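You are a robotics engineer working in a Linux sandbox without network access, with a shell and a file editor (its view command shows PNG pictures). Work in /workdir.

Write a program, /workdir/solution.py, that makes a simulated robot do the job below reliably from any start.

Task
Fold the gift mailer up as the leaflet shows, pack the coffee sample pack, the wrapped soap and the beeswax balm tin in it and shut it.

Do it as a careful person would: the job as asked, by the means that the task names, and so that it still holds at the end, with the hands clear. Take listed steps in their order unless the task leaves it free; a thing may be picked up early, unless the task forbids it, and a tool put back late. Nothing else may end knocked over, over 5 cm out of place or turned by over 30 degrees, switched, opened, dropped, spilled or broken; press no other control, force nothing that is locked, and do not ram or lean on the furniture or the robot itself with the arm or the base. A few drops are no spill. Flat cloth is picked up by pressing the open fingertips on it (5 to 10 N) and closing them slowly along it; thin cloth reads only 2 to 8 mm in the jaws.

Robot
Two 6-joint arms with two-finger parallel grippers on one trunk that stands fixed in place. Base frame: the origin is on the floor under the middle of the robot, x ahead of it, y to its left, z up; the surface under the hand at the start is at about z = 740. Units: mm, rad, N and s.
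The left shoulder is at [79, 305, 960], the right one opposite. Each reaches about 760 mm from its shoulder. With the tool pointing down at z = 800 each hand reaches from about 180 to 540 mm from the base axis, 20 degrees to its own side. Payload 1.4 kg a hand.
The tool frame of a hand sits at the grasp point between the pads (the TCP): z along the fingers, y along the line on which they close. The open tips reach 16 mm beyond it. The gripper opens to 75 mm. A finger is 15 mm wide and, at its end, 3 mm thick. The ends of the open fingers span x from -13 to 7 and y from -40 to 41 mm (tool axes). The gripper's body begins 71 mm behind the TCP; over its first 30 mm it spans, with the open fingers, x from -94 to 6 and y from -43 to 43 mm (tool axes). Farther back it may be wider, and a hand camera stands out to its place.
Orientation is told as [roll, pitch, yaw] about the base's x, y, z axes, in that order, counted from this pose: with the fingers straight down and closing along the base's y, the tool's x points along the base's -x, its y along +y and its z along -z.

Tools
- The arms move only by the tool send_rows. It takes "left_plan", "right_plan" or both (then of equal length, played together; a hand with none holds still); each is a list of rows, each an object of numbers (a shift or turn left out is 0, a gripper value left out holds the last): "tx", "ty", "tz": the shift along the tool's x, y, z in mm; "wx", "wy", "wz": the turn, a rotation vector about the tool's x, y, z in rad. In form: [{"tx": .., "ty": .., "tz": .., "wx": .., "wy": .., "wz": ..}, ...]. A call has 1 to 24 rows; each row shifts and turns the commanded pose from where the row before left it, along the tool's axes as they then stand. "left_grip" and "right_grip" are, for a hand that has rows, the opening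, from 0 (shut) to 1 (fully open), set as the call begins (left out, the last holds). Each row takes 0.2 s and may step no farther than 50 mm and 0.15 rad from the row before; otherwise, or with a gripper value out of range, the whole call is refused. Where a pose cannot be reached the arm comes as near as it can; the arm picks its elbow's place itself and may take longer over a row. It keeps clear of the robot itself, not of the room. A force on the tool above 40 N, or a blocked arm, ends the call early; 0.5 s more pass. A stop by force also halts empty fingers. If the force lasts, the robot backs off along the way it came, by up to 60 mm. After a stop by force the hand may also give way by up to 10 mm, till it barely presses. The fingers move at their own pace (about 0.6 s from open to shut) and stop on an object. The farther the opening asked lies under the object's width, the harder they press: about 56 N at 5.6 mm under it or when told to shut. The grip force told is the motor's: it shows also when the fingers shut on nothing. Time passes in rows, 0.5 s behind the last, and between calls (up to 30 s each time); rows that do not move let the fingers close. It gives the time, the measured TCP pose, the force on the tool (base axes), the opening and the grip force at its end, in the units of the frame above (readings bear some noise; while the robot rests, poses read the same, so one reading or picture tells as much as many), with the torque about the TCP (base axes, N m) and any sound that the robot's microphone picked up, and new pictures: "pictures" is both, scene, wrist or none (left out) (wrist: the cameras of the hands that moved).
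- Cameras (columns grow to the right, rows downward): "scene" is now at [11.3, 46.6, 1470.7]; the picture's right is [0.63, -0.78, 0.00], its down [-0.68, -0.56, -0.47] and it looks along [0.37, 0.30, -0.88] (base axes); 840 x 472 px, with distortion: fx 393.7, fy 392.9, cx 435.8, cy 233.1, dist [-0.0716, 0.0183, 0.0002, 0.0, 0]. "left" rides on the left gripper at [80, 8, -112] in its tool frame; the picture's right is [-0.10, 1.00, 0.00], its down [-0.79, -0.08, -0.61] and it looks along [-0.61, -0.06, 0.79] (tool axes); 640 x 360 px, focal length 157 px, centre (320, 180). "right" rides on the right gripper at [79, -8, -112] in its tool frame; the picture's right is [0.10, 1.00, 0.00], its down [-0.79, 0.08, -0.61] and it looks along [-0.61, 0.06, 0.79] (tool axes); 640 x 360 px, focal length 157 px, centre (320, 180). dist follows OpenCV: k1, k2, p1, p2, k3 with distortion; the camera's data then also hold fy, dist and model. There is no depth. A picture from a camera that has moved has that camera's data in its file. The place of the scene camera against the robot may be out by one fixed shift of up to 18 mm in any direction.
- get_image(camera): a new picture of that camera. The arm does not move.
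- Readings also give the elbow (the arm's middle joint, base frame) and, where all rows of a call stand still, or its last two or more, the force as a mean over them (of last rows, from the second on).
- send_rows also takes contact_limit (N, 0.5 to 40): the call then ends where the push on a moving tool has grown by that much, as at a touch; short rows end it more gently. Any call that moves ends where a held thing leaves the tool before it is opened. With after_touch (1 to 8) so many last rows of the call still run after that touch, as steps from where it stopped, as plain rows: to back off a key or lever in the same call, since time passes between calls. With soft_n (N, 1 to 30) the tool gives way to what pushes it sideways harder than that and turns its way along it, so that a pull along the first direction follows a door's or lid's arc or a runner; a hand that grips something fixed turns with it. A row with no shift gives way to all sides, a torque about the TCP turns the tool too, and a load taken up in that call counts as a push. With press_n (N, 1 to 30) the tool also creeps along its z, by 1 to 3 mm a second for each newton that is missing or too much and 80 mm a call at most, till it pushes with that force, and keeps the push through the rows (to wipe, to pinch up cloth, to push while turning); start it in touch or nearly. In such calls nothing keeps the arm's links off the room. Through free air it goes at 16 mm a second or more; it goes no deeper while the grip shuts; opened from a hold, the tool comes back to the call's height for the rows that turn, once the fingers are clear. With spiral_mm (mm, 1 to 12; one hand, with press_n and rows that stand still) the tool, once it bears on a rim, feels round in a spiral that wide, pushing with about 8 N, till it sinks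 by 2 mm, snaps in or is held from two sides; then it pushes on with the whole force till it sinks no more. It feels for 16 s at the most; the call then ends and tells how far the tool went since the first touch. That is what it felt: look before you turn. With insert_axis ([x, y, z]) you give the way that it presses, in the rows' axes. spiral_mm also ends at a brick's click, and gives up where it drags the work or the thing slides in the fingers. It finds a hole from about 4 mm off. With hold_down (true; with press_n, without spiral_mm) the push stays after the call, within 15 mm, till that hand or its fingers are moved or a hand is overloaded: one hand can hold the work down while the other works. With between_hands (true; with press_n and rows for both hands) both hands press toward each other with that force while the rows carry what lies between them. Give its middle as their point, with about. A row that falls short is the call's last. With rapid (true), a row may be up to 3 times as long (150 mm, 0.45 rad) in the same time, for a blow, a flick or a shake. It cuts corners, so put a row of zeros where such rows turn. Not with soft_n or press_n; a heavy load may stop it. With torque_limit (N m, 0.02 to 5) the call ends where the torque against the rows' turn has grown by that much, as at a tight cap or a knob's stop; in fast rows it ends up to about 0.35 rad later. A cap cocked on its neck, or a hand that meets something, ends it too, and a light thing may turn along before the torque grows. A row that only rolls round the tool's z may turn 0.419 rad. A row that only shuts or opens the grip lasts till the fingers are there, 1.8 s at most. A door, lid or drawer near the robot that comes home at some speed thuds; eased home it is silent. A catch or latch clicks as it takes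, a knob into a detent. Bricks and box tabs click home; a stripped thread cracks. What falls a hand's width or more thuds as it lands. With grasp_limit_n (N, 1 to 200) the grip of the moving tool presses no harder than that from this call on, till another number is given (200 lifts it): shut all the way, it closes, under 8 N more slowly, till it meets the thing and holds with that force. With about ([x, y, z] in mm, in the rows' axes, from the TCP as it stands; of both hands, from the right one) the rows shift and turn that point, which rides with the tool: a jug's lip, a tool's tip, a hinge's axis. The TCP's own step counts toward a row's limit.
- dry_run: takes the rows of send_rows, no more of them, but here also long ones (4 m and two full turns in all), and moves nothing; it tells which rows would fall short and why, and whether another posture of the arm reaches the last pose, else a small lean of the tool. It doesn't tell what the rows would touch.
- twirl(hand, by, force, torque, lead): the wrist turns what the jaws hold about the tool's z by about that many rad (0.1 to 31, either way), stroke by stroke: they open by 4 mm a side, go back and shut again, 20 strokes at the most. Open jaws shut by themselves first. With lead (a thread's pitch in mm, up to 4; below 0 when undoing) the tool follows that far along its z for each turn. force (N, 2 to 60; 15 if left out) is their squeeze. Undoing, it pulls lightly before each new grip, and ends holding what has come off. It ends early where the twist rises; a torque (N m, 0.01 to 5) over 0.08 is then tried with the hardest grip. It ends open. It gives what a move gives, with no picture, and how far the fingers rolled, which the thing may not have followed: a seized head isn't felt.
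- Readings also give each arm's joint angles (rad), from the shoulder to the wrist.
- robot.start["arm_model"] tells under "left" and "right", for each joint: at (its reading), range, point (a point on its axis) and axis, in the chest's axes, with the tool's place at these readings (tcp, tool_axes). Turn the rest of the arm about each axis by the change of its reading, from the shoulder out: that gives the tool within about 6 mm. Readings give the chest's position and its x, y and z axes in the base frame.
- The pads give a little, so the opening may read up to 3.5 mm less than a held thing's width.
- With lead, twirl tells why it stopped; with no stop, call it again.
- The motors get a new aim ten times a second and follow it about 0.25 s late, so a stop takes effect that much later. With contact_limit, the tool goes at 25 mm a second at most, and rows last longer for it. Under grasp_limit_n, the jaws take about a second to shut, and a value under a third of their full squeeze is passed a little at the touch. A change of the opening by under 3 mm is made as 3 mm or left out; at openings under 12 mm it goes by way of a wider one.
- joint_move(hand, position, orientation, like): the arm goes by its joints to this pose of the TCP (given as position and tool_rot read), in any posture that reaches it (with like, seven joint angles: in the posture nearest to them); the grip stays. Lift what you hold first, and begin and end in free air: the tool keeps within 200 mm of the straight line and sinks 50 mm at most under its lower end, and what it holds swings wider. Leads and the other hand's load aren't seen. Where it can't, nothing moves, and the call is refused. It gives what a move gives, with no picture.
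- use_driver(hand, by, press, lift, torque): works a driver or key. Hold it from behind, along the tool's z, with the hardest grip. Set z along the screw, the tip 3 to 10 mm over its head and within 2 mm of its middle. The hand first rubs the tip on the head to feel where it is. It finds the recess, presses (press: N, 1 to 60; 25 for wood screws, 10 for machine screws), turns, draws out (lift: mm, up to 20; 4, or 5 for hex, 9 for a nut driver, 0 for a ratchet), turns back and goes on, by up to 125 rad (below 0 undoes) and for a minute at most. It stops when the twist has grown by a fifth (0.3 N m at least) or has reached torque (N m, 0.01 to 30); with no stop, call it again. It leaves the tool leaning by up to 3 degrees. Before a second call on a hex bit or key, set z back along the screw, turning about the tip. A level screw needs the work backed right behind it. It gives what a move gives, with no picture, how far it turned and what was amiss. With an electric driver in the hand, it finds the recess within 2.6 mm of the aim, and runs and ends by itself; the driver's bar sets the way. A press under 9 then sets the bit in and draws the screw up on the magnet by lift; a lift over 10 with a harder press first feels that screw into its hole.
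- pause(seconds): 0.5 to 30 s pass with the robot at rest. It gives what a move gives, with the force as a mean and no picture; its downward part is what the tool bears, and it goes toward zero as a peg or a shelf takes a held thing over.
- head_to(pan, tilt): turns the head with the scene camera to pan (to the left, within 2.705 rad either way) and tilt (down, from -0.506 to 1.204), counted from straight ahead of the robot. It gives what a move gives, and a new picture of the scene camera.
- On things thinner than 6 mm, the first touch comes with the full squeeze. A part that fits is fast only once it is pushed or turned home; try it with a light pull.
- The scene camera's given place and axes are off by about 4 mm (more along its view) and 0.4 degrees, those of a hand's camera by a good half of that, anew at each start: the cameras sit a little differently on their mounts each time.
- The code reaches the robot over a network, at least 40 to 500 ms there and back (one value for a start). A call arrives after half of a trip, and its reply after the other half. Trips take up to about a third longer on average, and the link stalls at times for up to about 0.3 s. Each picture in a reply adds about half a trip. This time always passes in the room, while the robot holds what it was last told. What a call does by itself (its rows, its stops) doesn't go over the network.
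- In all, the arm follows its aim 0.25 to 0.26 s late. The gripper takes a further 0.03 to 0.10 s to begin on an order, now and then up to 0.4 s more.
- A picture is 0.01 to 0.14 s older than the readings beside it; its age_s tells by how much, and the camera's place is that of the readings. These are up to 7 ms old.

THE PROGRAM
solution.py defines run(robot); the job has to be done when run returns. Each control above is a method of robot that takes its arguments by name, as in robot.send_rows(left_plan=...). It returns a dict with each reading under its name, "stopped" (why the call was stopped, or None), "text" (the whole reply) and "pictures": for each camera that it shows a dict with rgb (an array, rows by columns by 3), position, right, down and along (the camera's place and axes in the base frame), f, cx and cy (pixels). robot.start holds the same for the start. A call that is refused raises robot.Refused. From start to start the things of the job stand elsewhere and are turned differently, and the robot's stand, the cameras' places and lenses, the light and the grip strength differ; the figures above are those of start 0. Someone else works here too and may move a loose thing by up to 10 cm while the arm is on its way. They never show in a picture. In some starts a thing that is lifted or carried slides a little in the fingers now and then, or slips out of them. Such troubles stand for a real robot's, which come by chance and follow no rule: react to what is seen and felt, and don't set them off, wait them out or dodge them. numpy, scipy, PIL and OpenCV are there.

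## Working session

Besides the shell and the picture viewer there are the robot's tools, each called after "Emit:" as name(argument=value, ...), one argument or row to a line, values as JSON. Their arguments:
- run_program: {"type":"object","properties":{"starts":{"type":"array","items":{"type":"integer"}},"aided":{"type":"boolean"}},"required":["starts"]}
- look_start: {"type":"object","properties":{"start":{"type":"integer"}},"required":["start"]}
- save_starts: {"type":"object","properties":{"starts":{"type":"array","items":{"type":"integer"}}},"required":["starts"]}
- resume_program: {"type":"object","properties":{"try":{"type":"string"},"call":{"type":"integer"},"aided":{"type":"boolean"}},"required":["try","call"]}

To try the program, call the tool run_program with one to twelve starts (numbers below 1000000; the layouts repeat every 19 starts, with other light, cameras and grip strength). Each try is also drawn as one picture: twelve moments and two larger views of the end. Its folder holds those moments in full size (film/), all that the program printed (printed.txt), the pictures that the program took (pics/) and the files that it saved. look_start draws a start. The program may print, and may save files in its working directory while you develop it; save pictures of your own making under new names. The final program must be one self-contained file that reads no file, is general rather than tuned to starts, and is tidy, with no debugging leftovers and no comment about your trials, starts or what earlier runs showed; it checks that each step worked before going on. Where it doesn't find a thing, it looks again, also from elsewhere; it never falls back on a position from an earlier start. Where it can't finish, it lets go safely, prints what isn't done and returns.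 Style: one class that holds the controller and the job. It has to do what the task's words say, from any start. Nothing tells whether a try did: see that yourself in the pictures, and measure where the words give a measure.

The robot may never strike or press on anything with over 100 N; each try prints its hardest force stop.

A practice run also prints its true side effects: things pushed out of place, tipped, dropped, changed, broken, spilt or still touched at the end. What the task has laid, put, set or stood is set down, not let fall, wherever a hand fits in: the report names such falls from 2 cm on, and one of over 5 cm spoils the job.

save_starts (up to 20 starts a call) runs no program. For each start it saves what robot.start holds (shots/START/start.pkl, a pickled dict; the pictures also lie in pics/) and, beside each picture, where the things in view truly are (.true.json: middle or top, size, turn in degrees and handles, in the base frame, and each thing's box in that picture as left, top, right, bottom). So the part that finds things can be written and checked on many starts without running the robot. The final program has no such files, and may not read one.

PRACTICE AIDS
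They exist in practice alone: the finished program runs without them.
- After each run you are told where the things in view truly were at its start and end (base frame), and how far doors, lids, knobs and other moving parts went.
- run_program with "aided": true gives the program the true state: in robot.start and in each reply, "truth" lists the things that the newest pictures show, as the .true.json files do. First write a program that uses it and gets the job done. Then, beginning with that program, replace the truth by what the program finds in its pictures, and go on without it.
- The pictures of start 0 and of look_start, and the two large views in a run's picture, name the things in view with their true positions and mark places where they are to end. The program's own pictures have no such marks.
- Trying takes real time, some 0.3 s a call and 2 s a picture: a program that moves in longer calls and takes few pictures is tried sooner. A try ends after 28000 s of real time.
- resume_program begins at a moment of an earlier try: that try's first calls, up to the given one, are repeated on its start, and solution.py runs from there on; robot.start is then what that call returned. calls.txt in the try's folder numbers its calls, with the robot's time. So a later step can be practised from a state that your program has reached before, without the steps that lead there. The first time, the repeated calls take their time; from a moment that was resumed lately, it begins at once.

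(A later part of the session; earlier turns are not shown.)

```bash
cd /workdir && ls && cat src/a_head.py src/b_motion.py
```

```text
L.py
cam.py
dry.py
dv.py
e1.py
e10.py
e2.py
e3.py
e4.py
e5.py
e6.py
e7.py
e8.py
e9.py
err.py
err2.py
fit0.py
fitguard.py
fr.py
fr2.py
fs.py
geo.py
guard.npy
guard_data.pkl
kin.py
lay.py
lib0.py
lib1.py
mk.py
mont.py
off.py
pics
plot.py
runs
shots
show.py
solution.py
src
start0
t1.py
v
x
"""Folds the gift mailer, packs the three goods and shuts the lid."""
import cv2
import numpy as np
from scipy.spatial.transform import Rotation

HANDS = ('left', 'right')
JOINTS = [0, 1, 3, 4, 5, 6]                          # the readings' third joint is a dummy
STIFFNESS = np.array([80., 80, 80, 10, 10, 10])      # N m per rad
PLATFORM = (155, 880)                                # x and z of the front edge of the robot's own platform
TABLE = 740.
CARD = 2.7
TIP = 16.
UP = np.array([0., 0, 1])

# The blank, in its own frame: x to the right, y towards the lid, z up from the table.
# name: (parent, point on the crease, crease axis, outline)
EAR = [(85.3, 100), (105, 98.5), (130.3, 83.2), (130.3, 55.8), (126, 51.8), (85.3, 51.8)]
WING = [(77.5, 105), (88, 107), (97, 112.5), (106, 122.5), (114, 133.5), (122, 146), (122, 174.8), (77.5, 190.7)]
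PANELS = {
    'base': (None, (0, 0), (1, 0), [(-88.2, -49), (88.2, -49), (88.2, 49), (-88.2, 49)]),
    'front wall': ('base', (0, -49), (-1, 0), [(85.3, -49), (85.3, -101.7), (10.3, -101.7), (7.2, -94.5), (0, -91.5),
                                               (-7.2, -94.5), (-10.3, -101.7), (-85.3, -101.7), (-85.3, -49)]),
    'back wall': ('base', (0, 49), (1, 0), [(85.3, 49), (85.3, 101.9), (-85.3, 101.9), (-85.3, 49)]),
    'lid': ('back wall', (0, 101.9), (1, 0), [(78, 101.9), (78, 196.8), (-78, 196.8), (-78, 101.9)]),
    'tuck flap': ('lid', (0, 196.8), (1, 0), [(73, 196.8), (73, 227), (70, 235), (63, 241), (54, 243.7), (-54, 243.7),
                                              (-63, 241), (-70, 235), (-73, 227), (-73, 196.8)]),
}
for _side, _s in (('left', -1), ('right', 1)):
    for _name, _parent, _x, _outline in (
            ('front ear', 'front wall', 85, [(x, -y) for x, y in EAR]),
            ('back ear', 'back wall', 85, EAR),
            ('lid wing', 'lid', 77.5, WING),
            ('outer wall', 'base', 88.2, [(88.2, -49.8), (141.4, -49.8), (141.4, 49.8), (88.2, 49.8)]),
            ('wall top', _side + ' outer wall', 141.4, [(141.4, -45.8), (148.1, -45.5), (148.1, 45.5), (141.4, 45.8)]),
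            ('inner wall', _side + ' wall top', 148.1, [(148.1, -45.5), (200, -43.2), (200, 43.2), (148.1, 45.5)])):
        PANELS[_side + ' ' + _name] = (_parent, (_s * _x, 0), (0, -_s), [(_s * x, y) for x, y in _outline])

# Spheres (link, x, y, z, radius) round the arm in its neutral posture, from the TCP, for keeping the arms apart.
NEUTRAL = np.array([0, 0, np.pi / 2, np.pi / 2, np.pi / 2, 0])
SPHERES = np.array([
    [5, -91, 0, 123, 8], [5, -42, -1, 122, 4], [5, 44, 0, 156, 34], [5, 12, 47, 2, 6], [5, 21, 47, 27, 3],
    [5, -1, 59, 59, 7], [5, 59, 67, 59, 3], [5, 88, 57, 57, 9], [5, -1, 30, 94, 2], [5, 93, 15, 96, 5],
    [5, 10, -36, -18, 7], [5, -9, -33, 9, 5], [5, 9, -65, 61, 4], [5, 37, -47, 50, 5], [5, 86, -59, 60, 9],
    [5, 6, -40, 88, 2], [5, 89, -23, 74, 8], [4, 85, -1, 164, 30], [3, 115, -1, 161, 32], [3, 113, -1, 183, 33],
    [3, 53, -1, 224, 48], [2, 57, 23, 247, 26], [2, 41, -1, 236, 45], [2, -14, -6, 225, 28], [2, -64, 4, 234, 29],
    [2, -153, -3, 240, 26]], float)


def vec(*v):
    return np.array(v, float)


def rotation(axis, angle):
    """Rotation matrix about a unit axis, by an angle in rad."""
    k = np.array([[0, -axis[2], axis[1]], [axis[2], 0, -axis[0]], [-axis[1], axis[0], 0]])
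    return np.eye(3) + np.sin(angle) * k + (1 - np.cos(angle)) * k @ k


def yawed(degrees):
    return rotation(UP, np.radians(degrees))


def rotvec(matrix):
    return Rotation.from_matrix(matrix).as_rotvec()


def attitude(camera, lean_x=0., lean_y=0.):
    """Axes of a tool that points down, its camera towards that bearing, its top leaning so along x and y (degrees)."""
    lean = Rotation.from_rotvec(np.radians([-lean_y, lean_x, 0])).as_matrix()
    return lean @ yawed(camera) @ np.diag([1., -1, -1])


def panel_frames(angles):
    """Rotation and shift that take each panel from the flat blank to where these crease angles put it."""
    frames = {'base': (np.eye(3), np.zeros(3))}
    for name, (parent, point, axis, _) in PANELS.items():
        if parent:
            turn, shift = frames[parent]
            pivot = vec(*point, CARD / 2)
            fold = rotation(vec(*axis, 0), np.radians(angles.get(name, 0.)))
            frames[name] = turn @ fold, shift + turn @ (pivot - fold @ pivot)
    return frames


class Unfinished(Exception):
    """A step that could not be done."""


class MailerJob:
    """Drives the arms and does the job. Poses are those of a fingertip, in the frame of the mailer's base."""

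    def __init__(self, robot):
        self.robot = robot
        self.reading = robot.start
        self.chain = {hand: self.read_chain(robot.start['arm_model'][hand]) for hand in HANDS}
        for hand in HANDS:
            self.chain[hand]['neutral'] = self.forward(hand, NEUTRAL)
        self.offset = {hand: np.zeros(6) for hand in HANDS}     # true joint angles less their readings
        self.aim = {hand: self.joints(hand) for hand in HANDS}  # commanded joint angles
        self.box = np.zeros(3)                                  # x, y and yaw (degrees) of the mailer
        self.angles = {name: 0. for name in PANELS if name != 'base'}

    # ---- Kinematics

    def read_chain(self, model):
        chest = vec(0, 0, self.reading['chest position'][2])
        axes = np.array(model['axis'], float)[JOINTS]
        u, _, v = np.linalg.svd(np.array(model['tool_axes']).T)
        return dict(at=np.array(model['at'])[JOINTS], limits=np.array(model['range'])[JOINTS],
                    points=np.array(model['point'])[JOINTS] + chest, tcp=np.array(model['tcp']) + chest,
                    axes=axes / np.linalg.norm(axes, axis=1)[:, None], tool=u @ v)

    def forward(self, hand, q):
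        """TCP, tool axes, and a point on and the direction of every joint axis."""
        chain = self.chain[hand]
        turn, shift, points, axes = np.eye(3), np.zeros(3), [], []
        for point, axis, change in zip(chain['points'], chain['axes'], q - chain['at']):
            points.append(turn @ point + shift)
            axes.append(turn @ axis)
            step = rotation(axis, change)
            turn, shift = turn @ step, shift + turn @ (point - step @ point)
        return turn @ chain['tcp'] + shift, turn @ chain['tool'], np.array(points), np.array(axes)

    def inverse(self, hand, tcp, tool):
        """Joint angles for a pose, elbow up, and how many degrees are left to the nearest limit (below 0: too far)."""
        origin, _, points, axes = self.chain[hand]['neutral']
        middle = vec(points[5, 0], points[0, 1], points[4, 2])          # where the last two axes meet
        wrist = tcp - tool @ ((origin - middle) * (-1, 1, -1)) - points[0]
        bearing = np.arctan2(wrist[1], wrist[0])
        back = rotation(UP, -bearing)
        wrist, tool = back @ wrist + points[0], back @ tool
        pitch, swing = np.arctan2(-tool[0, 2], -tool[2, 2]), np.arcsin(tool[1, 2])
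        spin = rotation(vec(1, 0, 0), -swing) @ rotation(vec(0, 1, 0), -pitch) @ tool
        flat = lambda v: complex(v[2], v[0])
        upper, fore = flat(points[2] - points[1]), flat(points[3] - points[2])
        span = flat(wrist - points[1]) - flat(middle - points[3]) * np.exp(1j * pitch)
        cosine = (abs(span) ** 2 - abs(upper) ** 2 - abs(fore) ** 2) / (2 * abs(upper) * abs(fore))
        elbow = np.arccos(np.clip(cosine, -1, 1)) - np.angle(fore / upper)
        shoulder = np.angle(span / (upper + fore * np.exp(1j * elbow)))
        q = NEUTRAL + vec(bearing * axes[0, 2], shoulder, elbow, pitch - shoulder - elbow, swing * axes[4, 0],
                          np.arctan2(-spin[0, 1], spin[1, 1]) * axes[5, 2])
        limits = self.chain[hand]['limits']
        return q, min(np.degrees(np.minimum(q - limits[:, 0], limits[:, 1] - q).min()), 200 * (.98 - cosine))

    def joints(self, hand):
        """The joint angles, from the finer reading of the tool's pose."""
        tool = Rotation.from_euler('xyz', self.reading[hand + '_tool_rot']).as_matrix() @ np.diag([-1., 1, -1])
        return self.inverse(hand, np.array(self.reading[hand + '_position']), tool)[0]

    def spheres(self, hand, q):
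        origin, _, points, axes = self.chain[hand]['neutral']
        turn, shift, centres = np.eye(3), np.zeros(3), np.zeros((len(SPHERES), 3))
        for link, (point, axis, change) in enumerate(zip(points, axes, q - NEUTRAL)):
            step = rotation(axis, change)
            turn, shift = turn @ step, shift + turn @ (point - step @ point)
            mine = SPHERES[:, 0] == link
            centres[mine] = (origin + SPHERES[mine, 1:4]) @ turn.T + shift
        return centres

    def arm_gap(self, left, right):
        distance = np.linalg.norm(self.spheres('left', left)[:, None] - self.spheres('right', right), axis=2)
        return (distance - SPHERES[:, 4] - SPHERES[:, 4][:, None]).min()

    def platform_gap(self, hand, q):
        centres = self.spheres(hand, q)
        return (np.linalg.norm(np.maximum(centres[:, [0, 2]] - PLATFORM, 0), axis=1) - SPHERES[:, 4]).min()

    def to_world(self, point):
        return vec(*self.box[:2], TABLE) + np.asarray(point, float) @ yawed(self.box[2]).T

    def to_box(self, point):
        return (np.asarray(point, float) - vec(*self.box[:2], TABLE)) @ yawed(self.box[2])

    def tip(self, hand, pad=0.):
        """Where the fingertip truly is; pad is its distance from the middle, along the tool's y."""
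        tcp, tool, _, _ = self.forward(hand, self.joints(hand) + self.offset[hand])
        return self.to_box(tcp + tool @ vec(0, pad, TIP))

    def force(self, hand):
        return np.array(self.reading[hand + '_force']) @ yawed(self.box[2])

    def solve(self, hand, point, tool, force=(0, 0, 0), pad=0.):
        """The command under which the soft arm has its fingertip at the point while it pushes with the force."""
        tip, tool = self.to_world(point), yawed(self.box[2]) @ tool
        q, room = self.inverse(hand, tip - tool @ vec(0, pad, TIP), tool)
        _, _, points, axes = self.forward(hand, q)
        torque = np.cross(axes, tip - points) @ (yawed(self.box[2]) @ vec(*force)) / 1000
        q = q - self.offset[hand] + torque / STIFFNESS
        limits = self.chain[hand]['limits']
        if room < 0 or (q < limits[:, 0]).any() or (q > limits[:, 1]).any():
            raise Unfinished(f'the {hand} hand cannot reach {np.round(tip)}')
        return q

    # ---- Motion

    def play(self, paths, step=40., grips=None, **options):
        """Takes the hands together through lists of joint commands. Tells whether they got through."""
        rows = {hand: [] for hand in paths}
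        for index in range(max(map(len, paths.values()))):
            goals = {hand: path[min(index, len(path) - 1)] for hand, path in paths.items()}
            count = max(self.rows_needed(hand, goal, step) for hand, goal in goals.items())
            for hand, goal in goals.items():
                poses = [self.forward(hand, q)[:2] for q in np.linspace(self.aim[hand], goal, count + 1)]
                for (here, tool), (there, next_tool) in zip(poses, poses[1:]):
                    values = np.r_[tool.T @ (there - here), rotvec(tool.T @ next_tool)]
                    rows[hand].append(dict(zip(('tx', 'ty', 'tz', 'wx', 'wy', 'wz'), map(float, values))))
                self.aim[hand] = goal
        options.update({hand + '_grip': float(opening) / 75 for hand, opening in (grips or {}).items()})
        for first in range(0, max(map(len, rows.values())), 24):
            plans = {hand + '_plan': plan[first:first + 24] for hand, plan in rows.items()}
            self.reading = self.robot.send_rows(**plans, **options)
            if self.reading['stopped'] or 'out of reach' in self.reading['text']:
                for hand in HANDS if self.reading['stopped'] else paths:
                    self.aim[hand] = self.joints(hand)
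                return False
        return True

    def rows_needed(self, hand, goal, step):
        poses = [self.forward(hand, q)[:2] for q in np.linspace(self.aim[hand], goal, 7)]
        need = max(max(np.linalg.norm(b[0] - a[0]) / step, np.linalg.norm(rotvec(a[1].T @ b[1])) / .14)
                   for a, b in zip(poses, poses[1:]))
        return max(1, int(np.ceil(6 * need)))

    def move(self, hand, *ways, pad=0., grip=None, **options):
        """One hand goes through ways of (point, tool axes[, force]); grip is an opening in mm."""
        path = [self.solve(hand, *way, pad=pad) for way in ways]
        if not self.play({hand: path}, grips=None if grip is None else {hand: grip}, **options):
            raise Unfinished(f'the {hand} arm was stopped')

    def wait(self, seconds):
        self.reading = self.robot.pause(seconds=seconds)
```

```bash
cd /workdir && cat src/dev.py x/common.py x/a.py x/b.py mk.py dry.py
```

```text
import pickle, base64
np.set_printoptions(precision=1, suppress=True, linewidth=200)
OFF17={'left':np.radians([.43,-1.3,1.55,-1.1,1.88,1.2]),'right':np.radians([-.18,.16,.74,-.93,.42,1.48])}
class Counter:
    def __init__(s,r,n=0): s.r=r;s.n=n;s.start=r.start;s.Refused=r.Refused;s.truth=r.start.get('truth',[]);s.log=[]
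    def __getattr__(s,k):
        f=getattr(s.r,k)
        def g(**kw):
            d=f(**kw);s.n+=1;s.truth=d.get('truth',s.truth)
            x=[l for l in d['text'].split('\n') if not l.startswith(('t:','left_','right_','chest','head','stops so far')) and 'joints allow' not in l and 'picture' not in l and 'camera' not in l]
            if x and k!='get_image': print('!!',x)
            return d
        return g
def short(n): return ''.join(w[0] for w in n.split())
class Dev(MailerJob):
    quiet=False
    def T(s): return {t['name'].replace('gift mailer ',''):t for t in s.robot.truth}
    def tstr(s):
        T=s.T();m=T.get('gift mailer')
        return (f"box {m['centre'][0]:.0f},{m['centre'][1]:.0f},{m['yaw']:.0f}"+(f" tilt {m['tilt']}" if m['tilt'] else '')+' ' if m else '')+' '.join(f"{short(n)}={T[n]['now']:.0f}" for n in PANELS if n in T and abs(T[n]['now'])>=1.5)
    def cheat(s):
        T=s.T();PV={n:PANELS[n][1] for n in('front wall','back wall','left outer wall','right outer wall') if n in T}
        A=np.array([(0,0)]+list(PV.values()),float);B=np.array([T['gift mailer']['centre'][:2]]+[T[n]['pivot'][:2] for n in PV],float)
        a=A-A.mean(0);c=B-B.mean(0)
        y=np.degrees(np.arctan2((a[:,0]*c[:,1]-a[:,1]*c[:,0]).sum(),(a*c).sum())) if len(A)>3 else T['gift mailer']['yaw']
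        s.box=np.r_[B.mean(0)-yawed(y)[:2,:2]@A.mean(0),y]
        for n in s.angles:
            if n in T: s.angles[n]=T[n]['now']
    def move(s,hand,*ways,say=True,**kw):
        try: MailerJob.move(s,hand,*ways,**kw)
        finally:
            if say and not s.quiet: print(f"{s.robot.n} {hand[0]} to {np.array(ways[-1][0],float)} at {s.tip(hand,kw.get('pad',0))} F {s.force(hand).round()} op {s.reading[hand+'_opening']:.0f} gap {s.arm_gap(s.aim['left'],s.aim['right']):.0f}",s.tstr())
    def pic(s,cam='scene',tag=''):
        d=s.robot.get_image(camera=cam);s.robot.log.append((tag,dict(s.reading,**d)));return d
    def check(s,name):
        st={k:v for k,v in s.__dict__.items() if k not in('robot','reading')}
        pickle.dump((s.robot.n,st),open(f'ck_{name}.pkl','wb'));print('checkpoint',name,s.robot.n,s.tstr())
def run(robot):
    if STATE:
        n,st=pickle.loads(base64.b64decode(STATE));j=Dev.__new__(Dev);j.__dict__.update(st);j.robot=Counter(robot,n);j.reading=robot.start
        for h in HANDS: j.chain[h]['neutral']=j.forward(h,NEUTRAL)
    else: j=Dev(Counter(robot))
    try: main(j)
    except Unfinished as e: print('UNFINISHED',e)
    finally: pickle.dump(j.robot.log,open('log.pkl','wb'))
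def homes(j):
    b=j.box.copy();j.box=vec(0,0,0)
    j.play({'left':[j.solve('left',(300,420,240),attitude(200,-20,-8))],'right':[j.solve('right',(300,-330,240),attitude(180,-20,0))]});j.box=b
def rad(a): return np.radians(a)
def edge_grip(j,hand,P,att,lim=18,N=15,w=68):
    """P: point 7 inside the crease; att(a): attitude with +y pad inner"""
    j.move(hand,(P+[0,0,50],att(-3)),(P+[0,0,3],att(-3)),pad=j.sg*w/2,grip=w,step=25,grasp_limit_n=200,say=False)
    M=P-att(-3)[:,1]*j.sg*w/2
    j.move(hand,(M,att(-3),(0,0,-N)),step=8,say=False)
    j.move(hand,(M,att(-3),(0,0,-N)),grip=0,grasp_limit_n=lim,say=False);j.wait(.6)
    w=j.reading[hand+'_opening'];print('edge grip',w,j.reading[hand+'_grip_force']);return w
def rock(j,hand,P,att,top=48,N=18,sg=1,hold=4,**kw):
    j.sg=sg;w=edge_grip(j,hand,P,att,**kw);P=j.tip(hand,sg*w/2);P[2]=CARD
    j.move(hand,*[(P,att(a),(0,0,-N)) for a in np.linspace(-3,top,16)[1:]],pad=sg*w/2,say=False);j.pic();print(' rocked',j.tstr(),j.reading[hand+'_opening'])
    if hold: j.wait(hold)
    j.move(hand,(P+[0,0,1],att(top)),pad=sg*w/2,grip=72,grasp_limit_n=200,say=False)
    j.move(hand,(P+[0,0,30],att(top)),(P+[0,0,70],att(0)),pad=sg*w/2,say=False);j.pic();print(' rest',j.tstr());j.cheat()

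def arm_bearing(hand,w): return np.degrees(np.arctan2(w[1]-(300 if hand=='left' else -300),w[0]-60))
def reaching(j,hand,p):
    w=j.to_world(p);b=arm_bearing(hand,w);r=np.hypot(w[0]-60,w[1]-(300 if hand=='left' else -300))
    l=np.clip((r-420)/5,5,45);b-=j.box[2]
    return attitude(b+(180 if l<30 else 90 if hand=='left' else -90),-l*np.cos(rad(b)),-l*np.sin(rad(b)))
def park(j,hand,z=200):
    b=j.box.copy();j.box=vec(0,0,0)
    q=j.solve('left',(300,420,240),attitude(200,-20,-8)) if hand=='left' else j.solve('right',(300,-330,240),attitude(180,-20,0))
    j.box=b;j.play({hand:[q]})
def spin(j,goal,N=6):
    C=vec(0,45,0)
    for it in range(5):
        j.cheat();b0=j.box.copy();g=np.array(goal,float);c0=j.to_world(C)[:2];j.box=g;c1=j.to_world(C)[:2];j.box=b0
        d=(g[2]-b0[2]+180)%360-180
        if abs(d)<6 and np.linalg.norm(c1-c0)<15: return
        n=np.ceil(abs(d)/65+1e-6);d/=n;c1=c0+(c1-c0)/n
        G=np.array([(x,y,CARD) for x in range(-190,191,10) for y in range(-90,235,10)],float)
        m=np.zeros((600,600),np.uint8)
        for P in PANELS.values(): cv2.fillPoly(m,[np.int32(np.array(P[3])+300)],1)
        m=cv2.erode(m,np.ones((25,25),np.uint8));G=G[m[G[:,1].astype(int)+300,G[:,0].astype(int)+300]>0]
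        u=yawed(90-b0[2]-d/2)[:,0];v=np.cross(UP,u)
        P={h:G[np.argmin(np.linalg.norm(G-C-s*u*125,axis=1))] for h,s in(('left',1),('right',-1))}
        def at(f):
            y=b0[2]+f*d;return np.r_[c0+f*(c1-c0)-(yawed(y)@C)[:2],y]
        R={h:reaching(j,h,P[h]) for h in HANDS}
        j.play({h:[j.solve(h,P[h]+[0,0,z],R[h]) for z in(70,4)] for h in HANDS},grips={h:0 for h in HANDS})
        j.play({h:[j.solve(h,P[h],R[h],(0,0,-N))] for h in HANDS},step=8)
        path={h:[] for h in HANDS}
        for f in np.linspace(0,1,10):
            for h in HANDS:
                j.box=at(f+.01);w=j.to_world(P[h]);j.box=at(f);v=j.to_box(w)-P[h];v*=.6*N/np.linalg.norm(v)
                path[h].append(j.solve(h,P[h],yawed(-f*d)@R[h] if 0 else reaching(j,h,P[h]),(v[0],v[1],-N)))
        j.play(path,step=15);print('spin',P,[j.tip(h)-P[h] for h in HANDS],'want',j.box,end=' ')
        j.play({h:[j.solve(h,P[h]+[0,0,z],reaching(j,h,P[h])) for z in(4,70)] for h in HANDS},step=20);homes(j);j.pic();print(j.tstr())
def hold(j,hand,P,R,N=22,back=0):
    P=vec(*P,CARD);j.held=(hand,P,R)
    j.move(hand,(P+[0,0,90]-R[:,2]*back,R),(P+[0,0,4]-R[:,2]*back,R),(P+[0,0,4],R),grip=0,say=False)
    j.move(hand,(P,R,(0,0,-4)),(P,R,(0,0,-N)),step=8)
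def unhold(j,back=0):
    hand,P,R=j.held
    j.move(hand,(P,R,(0,0,-4)),(P+[0,0,4],R),(P+[0,0,6]-R[:,2]*back,R),(P+[0,0,90]-R[:,2]*back,R),step=25,say=False)
def arc(pivot,out,cam):
    pivot=vec(*pivot,1.35);out=vec(*out,0)
    def way(a,r,lean,F=0,dz=0):
        c,s=np.cos(rad(a)),np.sin(rad(a))
        return pivot+r*(c*out+s*UP)+dz*UP,attitude(cam,*(lean*out[:2])),F*(c*UP-s*out)
    return way
def front(j):
    j.cheat();hold(j,'left',(0,35),attitude(180,-5,28));w=arc((0,-49),(0,-1),180)
    x=vec(-25,0,0);w=arc((-25,-49),(0,-1),180)
    j.move('right',w(3,75,45,dz=70),w(3,75,45),w(6,47,45),grip=0,step=25)
    for ways in([w(20,44,45,1),w(40,43,45,2),w(60,43,45,2.5)],[w(80,43,35,3),w(100,43,25,4)],[w(120,43,20,4.5),w(135,43,20,5)],[w(140,43,20,7)]):
        j.move('right',*ways,step=15);j.pic()
    print(j.tstr());j.wait(8)
    j.move('right',w(125,43,20,3),w(100,43,20,1),w(65,43,25),w(65,110,25),step=25);park(j,'right');unhold(j);park(j,'left');j.pic();print(j.tstr())
def back(j):
    j.cheat();rock(j,'left',vec(-20,189.8,CARD),lambda a:attitude(180,0,-a),sg=-1,w=62);j.check('tuck')
    hold(j,'right',(-112,-12),attitude(-90-j.box[2],-42,-12));w=arc((-40,49),(0,1),180)
    j.move('left',w(1,218,45,dz=70),w(1,218,45),w(1.5,189,45),grip=0,step=25)
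    for ways in([w(10,185,45),w(30,178,45,.5),w(50,172,45,.7)],[w(60,120,50,1.2),w(62,80,50,2),w(62,42,50,3)],[w(80,42,40,3.5),w(100,42,35,4.5)],[w(120,42,25,5),w(135,42,20,6)],[w(140,42,20,8)]):
        j.move('left',*ways,step=20);j.pic()
    print(j.tstr());j.wait(8)
    j.move('left',w(125,42,25,3),w(100,42,35,1),w(60,42,45),w(45,120,45),step=25);unhold(j);homes(j);j.pic();print(j.tstr())
def main(j):
    j.offset=OFF17
    homes(j);j.pic()
    spin(j,(380,180,12));j.check('A')
    j.cheat();rock(j,'left',vec(-30,-42,CARD),lambda a:attitude(180,0,a));j.check('rock')
    front(j);j.check('front');back(j);j.check('back')
def walls(j):
    j.cheat()
    hold(j,'left',(-15,10),attitude(180,-5,35),N=16)
    w=arc((30,-49),(0,-1),180)
    j.move('right',w(3,75,45,dz=70),w(3,75,45),w(6,47,45),grip=0,step=25,say=False)
    j.move('right',w(20,44,45,1),w(40,43,45,2),w(60,43,45,2.5),w(80,42,45,3),w(100,41,48,4),w(120,40,52,4.5),w(135,40,56,5),step=15,say=False)
    P,R,_=w(139,39,58);j.move('right',(P,R,(0,3,-6)),(P,R,(0,3,-14)),step=10);j.pic()
    unhold(j)
    w=arc((-30,49),(0,1),180)
    j.move('left',w(1,218,40,dz=45),w(1,218,45),w(1.5,189,45),grip=0,step=25,say=False)
    for ways in([w(10,185,45),w(30,178,45,.5),w(50,172,45,.7)],[w(60,120,50,1.2),w(62,80,50,2),w(62,42,50,3)],[w(80,42,45,3.5),w(100,42,40,4.5)],[w(120,42,35,5)],[w(135,42,35,6)],[w(140,42,35,9)]):
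        j.move('left',*ways,step=20);j.pic()
    print(j.tstr(),j.tip('right')-P);j.wait(8)
    j.move('left',w(125,42,35,3),w(100,42,40,1),w(60,42,45),w(45,120,45),step=25,say=False)
    w=arc((30,-49),(0,-1),180)
    j.move('right',w(135,40,56,4),w(110,41,50,1.5),w(65,43,45),w(65,110,45),step=25,say=False);homes(j);j.pic();print(j.tstr())
def main(j):
    walls(j);j.check('walls')
"""mk.py exp.py [run ckname] -> dev solution.py"""
import sys,glob,base64,pickle
s=''.join(open(f).read() for f in sorted(glob.glob('src/[a-y]_*.py')))+open('src/dev.py').read()
st=''
if len(sys.argv)>2:
    f=glob.glob(f'runs/{sys.argv[2]}*/ck_{sys.argv[3]}.pkl')[0];b=open(f,'rb').read();st=base64.b64encode(b).decode();print(f.split('/')[1],'call',pickle.loads(b)[0])
open('solution.py','w').write(s+f'STATE={st!r}\n'+open('x/common.py').read()+open(sys.argv[1]).read())
"""dry.py [start] : run solution.py's main offline (ideal arms, box stays where the script thinks); reports reach/guard trouble"""
import sys,pickle,numpy as np
G={'__name__':'sol'};exec(open('solution.py').read(),G);globals().update(G)
from scipy.spatial.transform import Rotation
class Fake(Dev):
    quiet=True
    def cheat(s): pass
    def tstr(s): return ''
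    def pic(s,*a,**k): pass
    def check(s,n): print('--',n)
    def wait(s,t): pass
    def joints(s,h): return s.aim[h] if 'aim' in s.__dict__ else MailerJob.joints(s,h)
    def solve(s,hand,p,R,force=(0,0,0),pad=0.):
        try: return MailerJob.solve(s,hand,p,R,force,pad)
        except Unfinished:
            R2=yawed(s.box[2])@R;q,m=s.inverse(hand,s.to_world(p)-R2@vec(0,pad,TIP),R2);print('REACH',hand,np.array(p,float),round(m),np.degrees(q).round());return q
    def play(s,paths,step=40,grips=None,**o):
        g=p=999
        for i in range(max(map(len,paths.values()))):
            goal={h:(paths[h][min(i,len(paths[h])-1)] if h in paths else s.aim[h]) for h in HANDS}
            for f in np.linspace(0,1,6):
                q={h:s.aim[h]+f*(goal[h]-s.aim[h]) for h in HANDS};g=min(g,s.arm_gap(q['left'],q['right']));p=min(p,*[s.platform_gap(h,q[h]) for h in paths])
            s.aim=goal
        for h,w in (grips or {}).items(): s.reading[h+'_opening']=w or 50*(o.get('grasp_limit_n',200)<20)
        if g<8 or p<15: print('GUARD',list(paths),[s.tip(h) for h in paths],'arm',round(g),'platform',round(p))
        return True
class R: start=pickle.load(open('shots/17/start.pkl','rb'));n=0
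j=Fake(R())
if STATE: j.__dict__.update({k:v for k,v in pickle.loads(base64.b64decode(STATE))[1].items() if k!='chain'})
if len(sys.argv)>1: j.box=np.array(eval(sys.argv[1]),float)
import builtins;pr=builtins.print
G['print']=lambda *a,**k:None
main(j)
```

```bash
cd /workdir && ls runs | tail -8 && ls runs/035* runs/035*/* | head -70 && ls shots/17 shots/17/pics && cat cam.py dv.py fs.py off.py show.py mont.py
```

```text
028_start17
029_start17
030_start11
031_start17
032_start17
033_start17
034_start17
035_start17
runs/035_start17/calls.txt
runs/035_start17/ck_walls.pkl
runs/035_start17/film.png
runs/035_start17/log.pkl
runs/035_start17/printed.txt
runs/035_start17/solution.py

runs/035_start17:
calls.txt
ck_walls.pkl
film
film.png
log.pkl
pics
printed.txt
solution.py

runs/035_start17/film:
00_108s.png
01_113s.png
02_130s.png
03_134s.png
04_151s.png
05_161s.png
06_163s.png
07_165s.png
08_168s.png
09_169s.png
10_187s.png
11_187s.png

runs/035_start17/pics:
074_scene.json
074_scene.png
081_scene.json
081_scene.png
086_scene.json
086_scene.png
088_scene.json
088_scene.png
090_scene.json
090_scene.png
092_scene.json
092_scene.png
094_scene.json
094_scene.png
096_scene.json
096_scene.png
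102_scene.json
102_scene.png
shots/17:
pics
start.pkl

shots/17/pics:
000_left.json
000_left.png
000_left.true.json
000_right.json
000_right.png
000_right.true.json
000_scene.json
000_scene.png
000_scene.true.json
import numpy as np,cv2,pickle,json
def project(p,P):
    P=np.asarray(P,float);d=P-np.asarray(p['position']);R=np.array([p['right'],p['down'],p['along']])
    c=d@R.T;x=c[...,0]/c[...,2];y=c[...,1]/c[...,2]
    if 'dist' in p:
        k1,k2,p1,p2,k3=p['dist'];r2=x*x+y*y;s=1+k1*r2+k2*r2**2+k3*r2**3
        x,y=x*s+2*p1*x*y+p2*(r2+2*x*x),y*s+p1*(r2+2*y*y)+2*p2*x*y
    return np.stack([p['f']*x+p['cx'],p.get('fy',p['f'])*y+p['cy']],-1)
def ray(p,uv):
    uv=np.asarray(uv,float).reshape(-1,2)
    K=np.array([[p['f'],0,p['cx']],[0,p.get('fy',p['f']),p['cy']],[0,0,1]])
    n=cv2.undistortPoints(uv[:,None],K,np.asarray(p.get('dist',np.zeros(5)),float))[:,0]
    R=np.array([p['right'],p['down'],p['along']])
    return np.c_[n,np.ones(len(n))]@R
def onplane(p,uv,z):
    r=ray(p,uv);o=np.asarray(p['position']);return o+r*((z-o[2])/r[:,2])[:,None]
def topview(p,c,yaw,ext,res=1.0,z=742):
    x0,x1,y0,y1=ext
    X,Y=np.meshgrid(np.arange(x0,x1,res),np.arange(y1,y0,-res))
    P=np.stack([c[0]+X*np.cos(yaw)-Y*np.sin(yaw),c[1]+X*np.sin(yaw)+Y*np.cos(yaw),X*0+z],-1)
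    uv=project(p,P).astype(np.float32)
    return cv2.remap(p['rgb'],uv[...,0],uv[...,1],cv2.INTER_CUBIC)
"""offline design helpers"""
import sys;sys.path.insert(0,'/workdir/src')
from a_head import *
from L import Chain,MODEL,balls,GUARD
from mont import mont
np.set_printoptions(precision=1,suppress=True,linewidth=200)
CH={h:Chain(MODEL[h]) for h in MODEL}
def handpts(op):
    P=[];lab=[]
    for s in (1,-1):
        for d in list(np.arange(0,60,4))+[60,66,73,80,87]:
            w=4+.9*d if d<=50 else min(94,49+(d-50)*3);t=3+.3*d if d<60 else 28
            for x in np.linspace(6,-w,int(w/6)+2):
                for y in (0,t): P.append((x,s*(op/2+y),16-d));lab.append(0 if d<14 else 1)
    for x in np.linspace(6,-94,11):
        for y in np.linspace(-43,43,9):
            for z in(-71,-86,-101): P.append((x,y,z));lab.append(2)
    for a in np.arange(0,6.28,.4):
        for z in range(-101,-200,-12): P.append((-44+35*np.cos(a),35*np.sin(a),z));lab.append(2)
    for x in(62,80,98):
        for y in(-22,0,22):
            for z in(-100,-118,-136): P.append((x,y,z));lab.append(3)
    for x in range(10,62,8): P.append((x,0,-122));lab.append(3)
    return np.array(P),np.array(lab)
def polydist(P2,poly):
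    a=np.array(poly,float);b=np.roll(a,-1,0);d=b-a
    t=np.clip(((P2[:,None]-a)*d).sum(2)/(d*d).sum(1),0,1);D=np.linalg.norm(P2[:,None]-a-t[...,None]*d,axis=2).min(1)
    y=P2[:,1:2];cr=((a[:,1]>y)!=(b[:,1]>y))&(P2[:,:1]<a[:,0]+(y-a[:,1])*d[:,0]/np.where(d[:,1]==0,1,d[:,1]))
    return np.where(cr.sum(1)%2==1,0,D)
def world(tip,R,op,off): 
    P,l=handpts(op);return np.array(tip)+(P-off)@R.T,l
def clear(tip,R,op,ang,off=(0,0,16),lim=8):
    W,l=world(tip,R,op,off);out={}
    for n,(Rr,t) in panel_frames(ang).items():
        Q=(W-t)@Rr;d=np.hypot(polydist(Q[:,:2],PANELS[n][3]),Q[:,2]-1.35)-1.35;d[l==0]+=0
        i=d.argmin()
        if d[i]<lim: out[n]=(round(d[i]),'tip finger body cam'.split()[l[i]])
    z=W[l>1,2].min()
    if z<30: out['low']=round(z)
    return out
def ikq(h,box,tip,R,off=(0,0,16)):
    Rb=yawed(box[2]);R=Rb@R;p=vec(box[0],box[1],740)+Rb@np.array(tip,float)-R@np.array(off,float)
    az=np.arctan2(p[1]-(300 if h=='left' else -300),p[0]-60)*(-1 if h=='left' else 1)
    q,e=CH[h].ik(p,R,vec(az,.6,1.4,.9,1.57,0),80);m=np.minimum(q-CH[h].rng[:,0],CH[h].rng[:,1]-q)
    return q,e,np.degrees(m.min()),m.argmin()+1
def gapq(ql,qr):
    a=balls(CH['left'],ql);b=balls(CH['right'],qr);return (np.linalg.norm(a[:,None]-b,axis=2)-GUARD[:,4]-GUARD[:,4][:,None]).min()
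def view(ang,hands,title='',sc=.8):
    ims=[]
    for ax,(u,v) in enumerate((((1,0,0),(0,1,0)),((1,0,0),(0,0,1)),((0,1,0),(0,0,1)))):
        im=np.full((340,400,3),255,np.uint8);M=np.array([u,v],float).T*[sc,-sc];o=(200,200 if ax==0 else 300)
        for n,(R,t) in panel_frames(ang).items():
            P=np.c_[PANELS[n][3],np.full(len(PANELS[n][3]),1.35)]@R.T+t;cv2.polylines(im,[(P@M+o).astype(np.int32)],True,(40,110,170),1,cv2.LINE_AA)
        for k,a in enumerate(hands):
            W,l=world(*a)
            for p in (W@M+o).astype(int): cv2.circle(im,tuple(int(x) for x in p),1,((200,0,0),(0,140,0))[k%2],-1)
        cv2.putText(im,title+' '+('xy','xz','yz')[ax],(5,14),0,.45,(0,0,0));ims.append(im)
    return np.hstack(ims)
from off import *
exec(open('x/common.py').read())
j=job()
def Q(h,p,R,pad=0):
    R2=yawed(j.box[2])@R;q,m=j.inverse(h,j.to_world(p)-R2@vec(0,pad,TIP),R2)
    S=j.spheres(h,q);d=(np.hypot(np.maximum(S[:,0]-155,0),np.maximum(S[:,2]-880,0))-SPHERES[:,4]).min()
    return q,m,d
def score(ways,hold=None):
    qs=[(w[0],)+Q(*w) for w in ways];m=min(q[2] for q in qs)-5;d=min(q[3] for q in qs)-8;g=99
    if hold:
        H=[Q(hold[0],vec(*hold[1])+[0,0,z],hold[2]) for z in(0,70)];m=min(m,min(h[1] for h in H)-4);d=min(d,min(h[2] for h in H)-8)
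        if m>0 and d>0: g=min(j.arm_gap(*((q[1],H[0][0]) if q[0]=='left' else (H[0][0],q[1]))) for q in qs)
    return 'r' if m<0 else 'p' if d<0 else 'g' if g<8 else '#'
def fmap(f,yaws,xs=range(300,441,20),ys=range(330,89,-30)):
    print('     '+' '.join(f'{a:<{len(xs)}}' for a in yaws),' x',xs[0],xs[-1])
    for y in ys:
        row=[]
        for a in yaws:
            s=''
            for x in xs: j.box=vec(x,y,a);s+=score(*f())
            row.append(s)
        print(f'{y:4}',*row)
"""offline MailerJob"""
import glob,pickle
_s=''.join(open(f).read() for f in sorted(glob.glob('/workdir/src/[a-y]_*.py')))
exec(_s)
np.set_printoptions(precision=1,suppress=True,linewidth=200)
class FakeRobot:
    def __init__(s,n=17): s.start=pickle.load(open(f'/workdir/shots/{n}/start.pkl','rb'))
def job(n=17): return MailerJob(FakeRobot(n))
import sys,pickle,cv2,numpy as np,glob
from mont import mont
def last(): return sorted(glob.glob('runs/*'))[-1]
def pics(run,cam=None,tags=None,crop=None,scale=1,cols=2,sel=None,out='v/a.png'):
    L=pickle.load(open(run+'/log.pkl','rb'));ims=[];lab=[]
    for t,d in L:
        for c,p in d['pictures'].items():
            if cam and c not in cam: continue
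            if tags and not t.startswith(tuple(tags)): continue
            im=p['rgb'][...,::-1]
            if c!='scene': im=im[::-1,::-1]
            if crop: im=im[crop[1]:crop[3],crop[0]:crop[2]]
            ims.append(np.ascontiguousarray(im));lab.append(t+' '+c[0])
    if sel: ims=[ims[i] for i in sel];lab=[lab[i] for i in sel]
    mont(ims,out,cols,scale,lab)
import sys,cv2,numpy as np
def mont(files,out,cols,scale=1.0,labels=None):
    ims=[cv2.imread(f) if isinstance(f,str) else f for f in files]
    ims=[cv2.resize(i,None,fx=scale,fy=scale,interpolation=cv2.INTER_AREA if scale<1 else cv2.INTER_CUBIC) for i in ims]
    h=max(i.shape[0] for i in ims);w=max(i.shape[1] for i in ims)
    rows=(len(ims)+cols-1)//cols
    M=np.zeros((rows*h,cols*w,3),np.uint8)
    for k,i in enumerate(ims):
        r,c=divmod(k,cols);M[r*h:r*h+i.shape[0],c*w:c*w+i.shape[1]]=i
        if labels: cv2.putText(M,str(labels[k]),(c*w+5,r*h+20),0,0.6,(0,255,255),2)
    cv2.imwrite(out,M)
```

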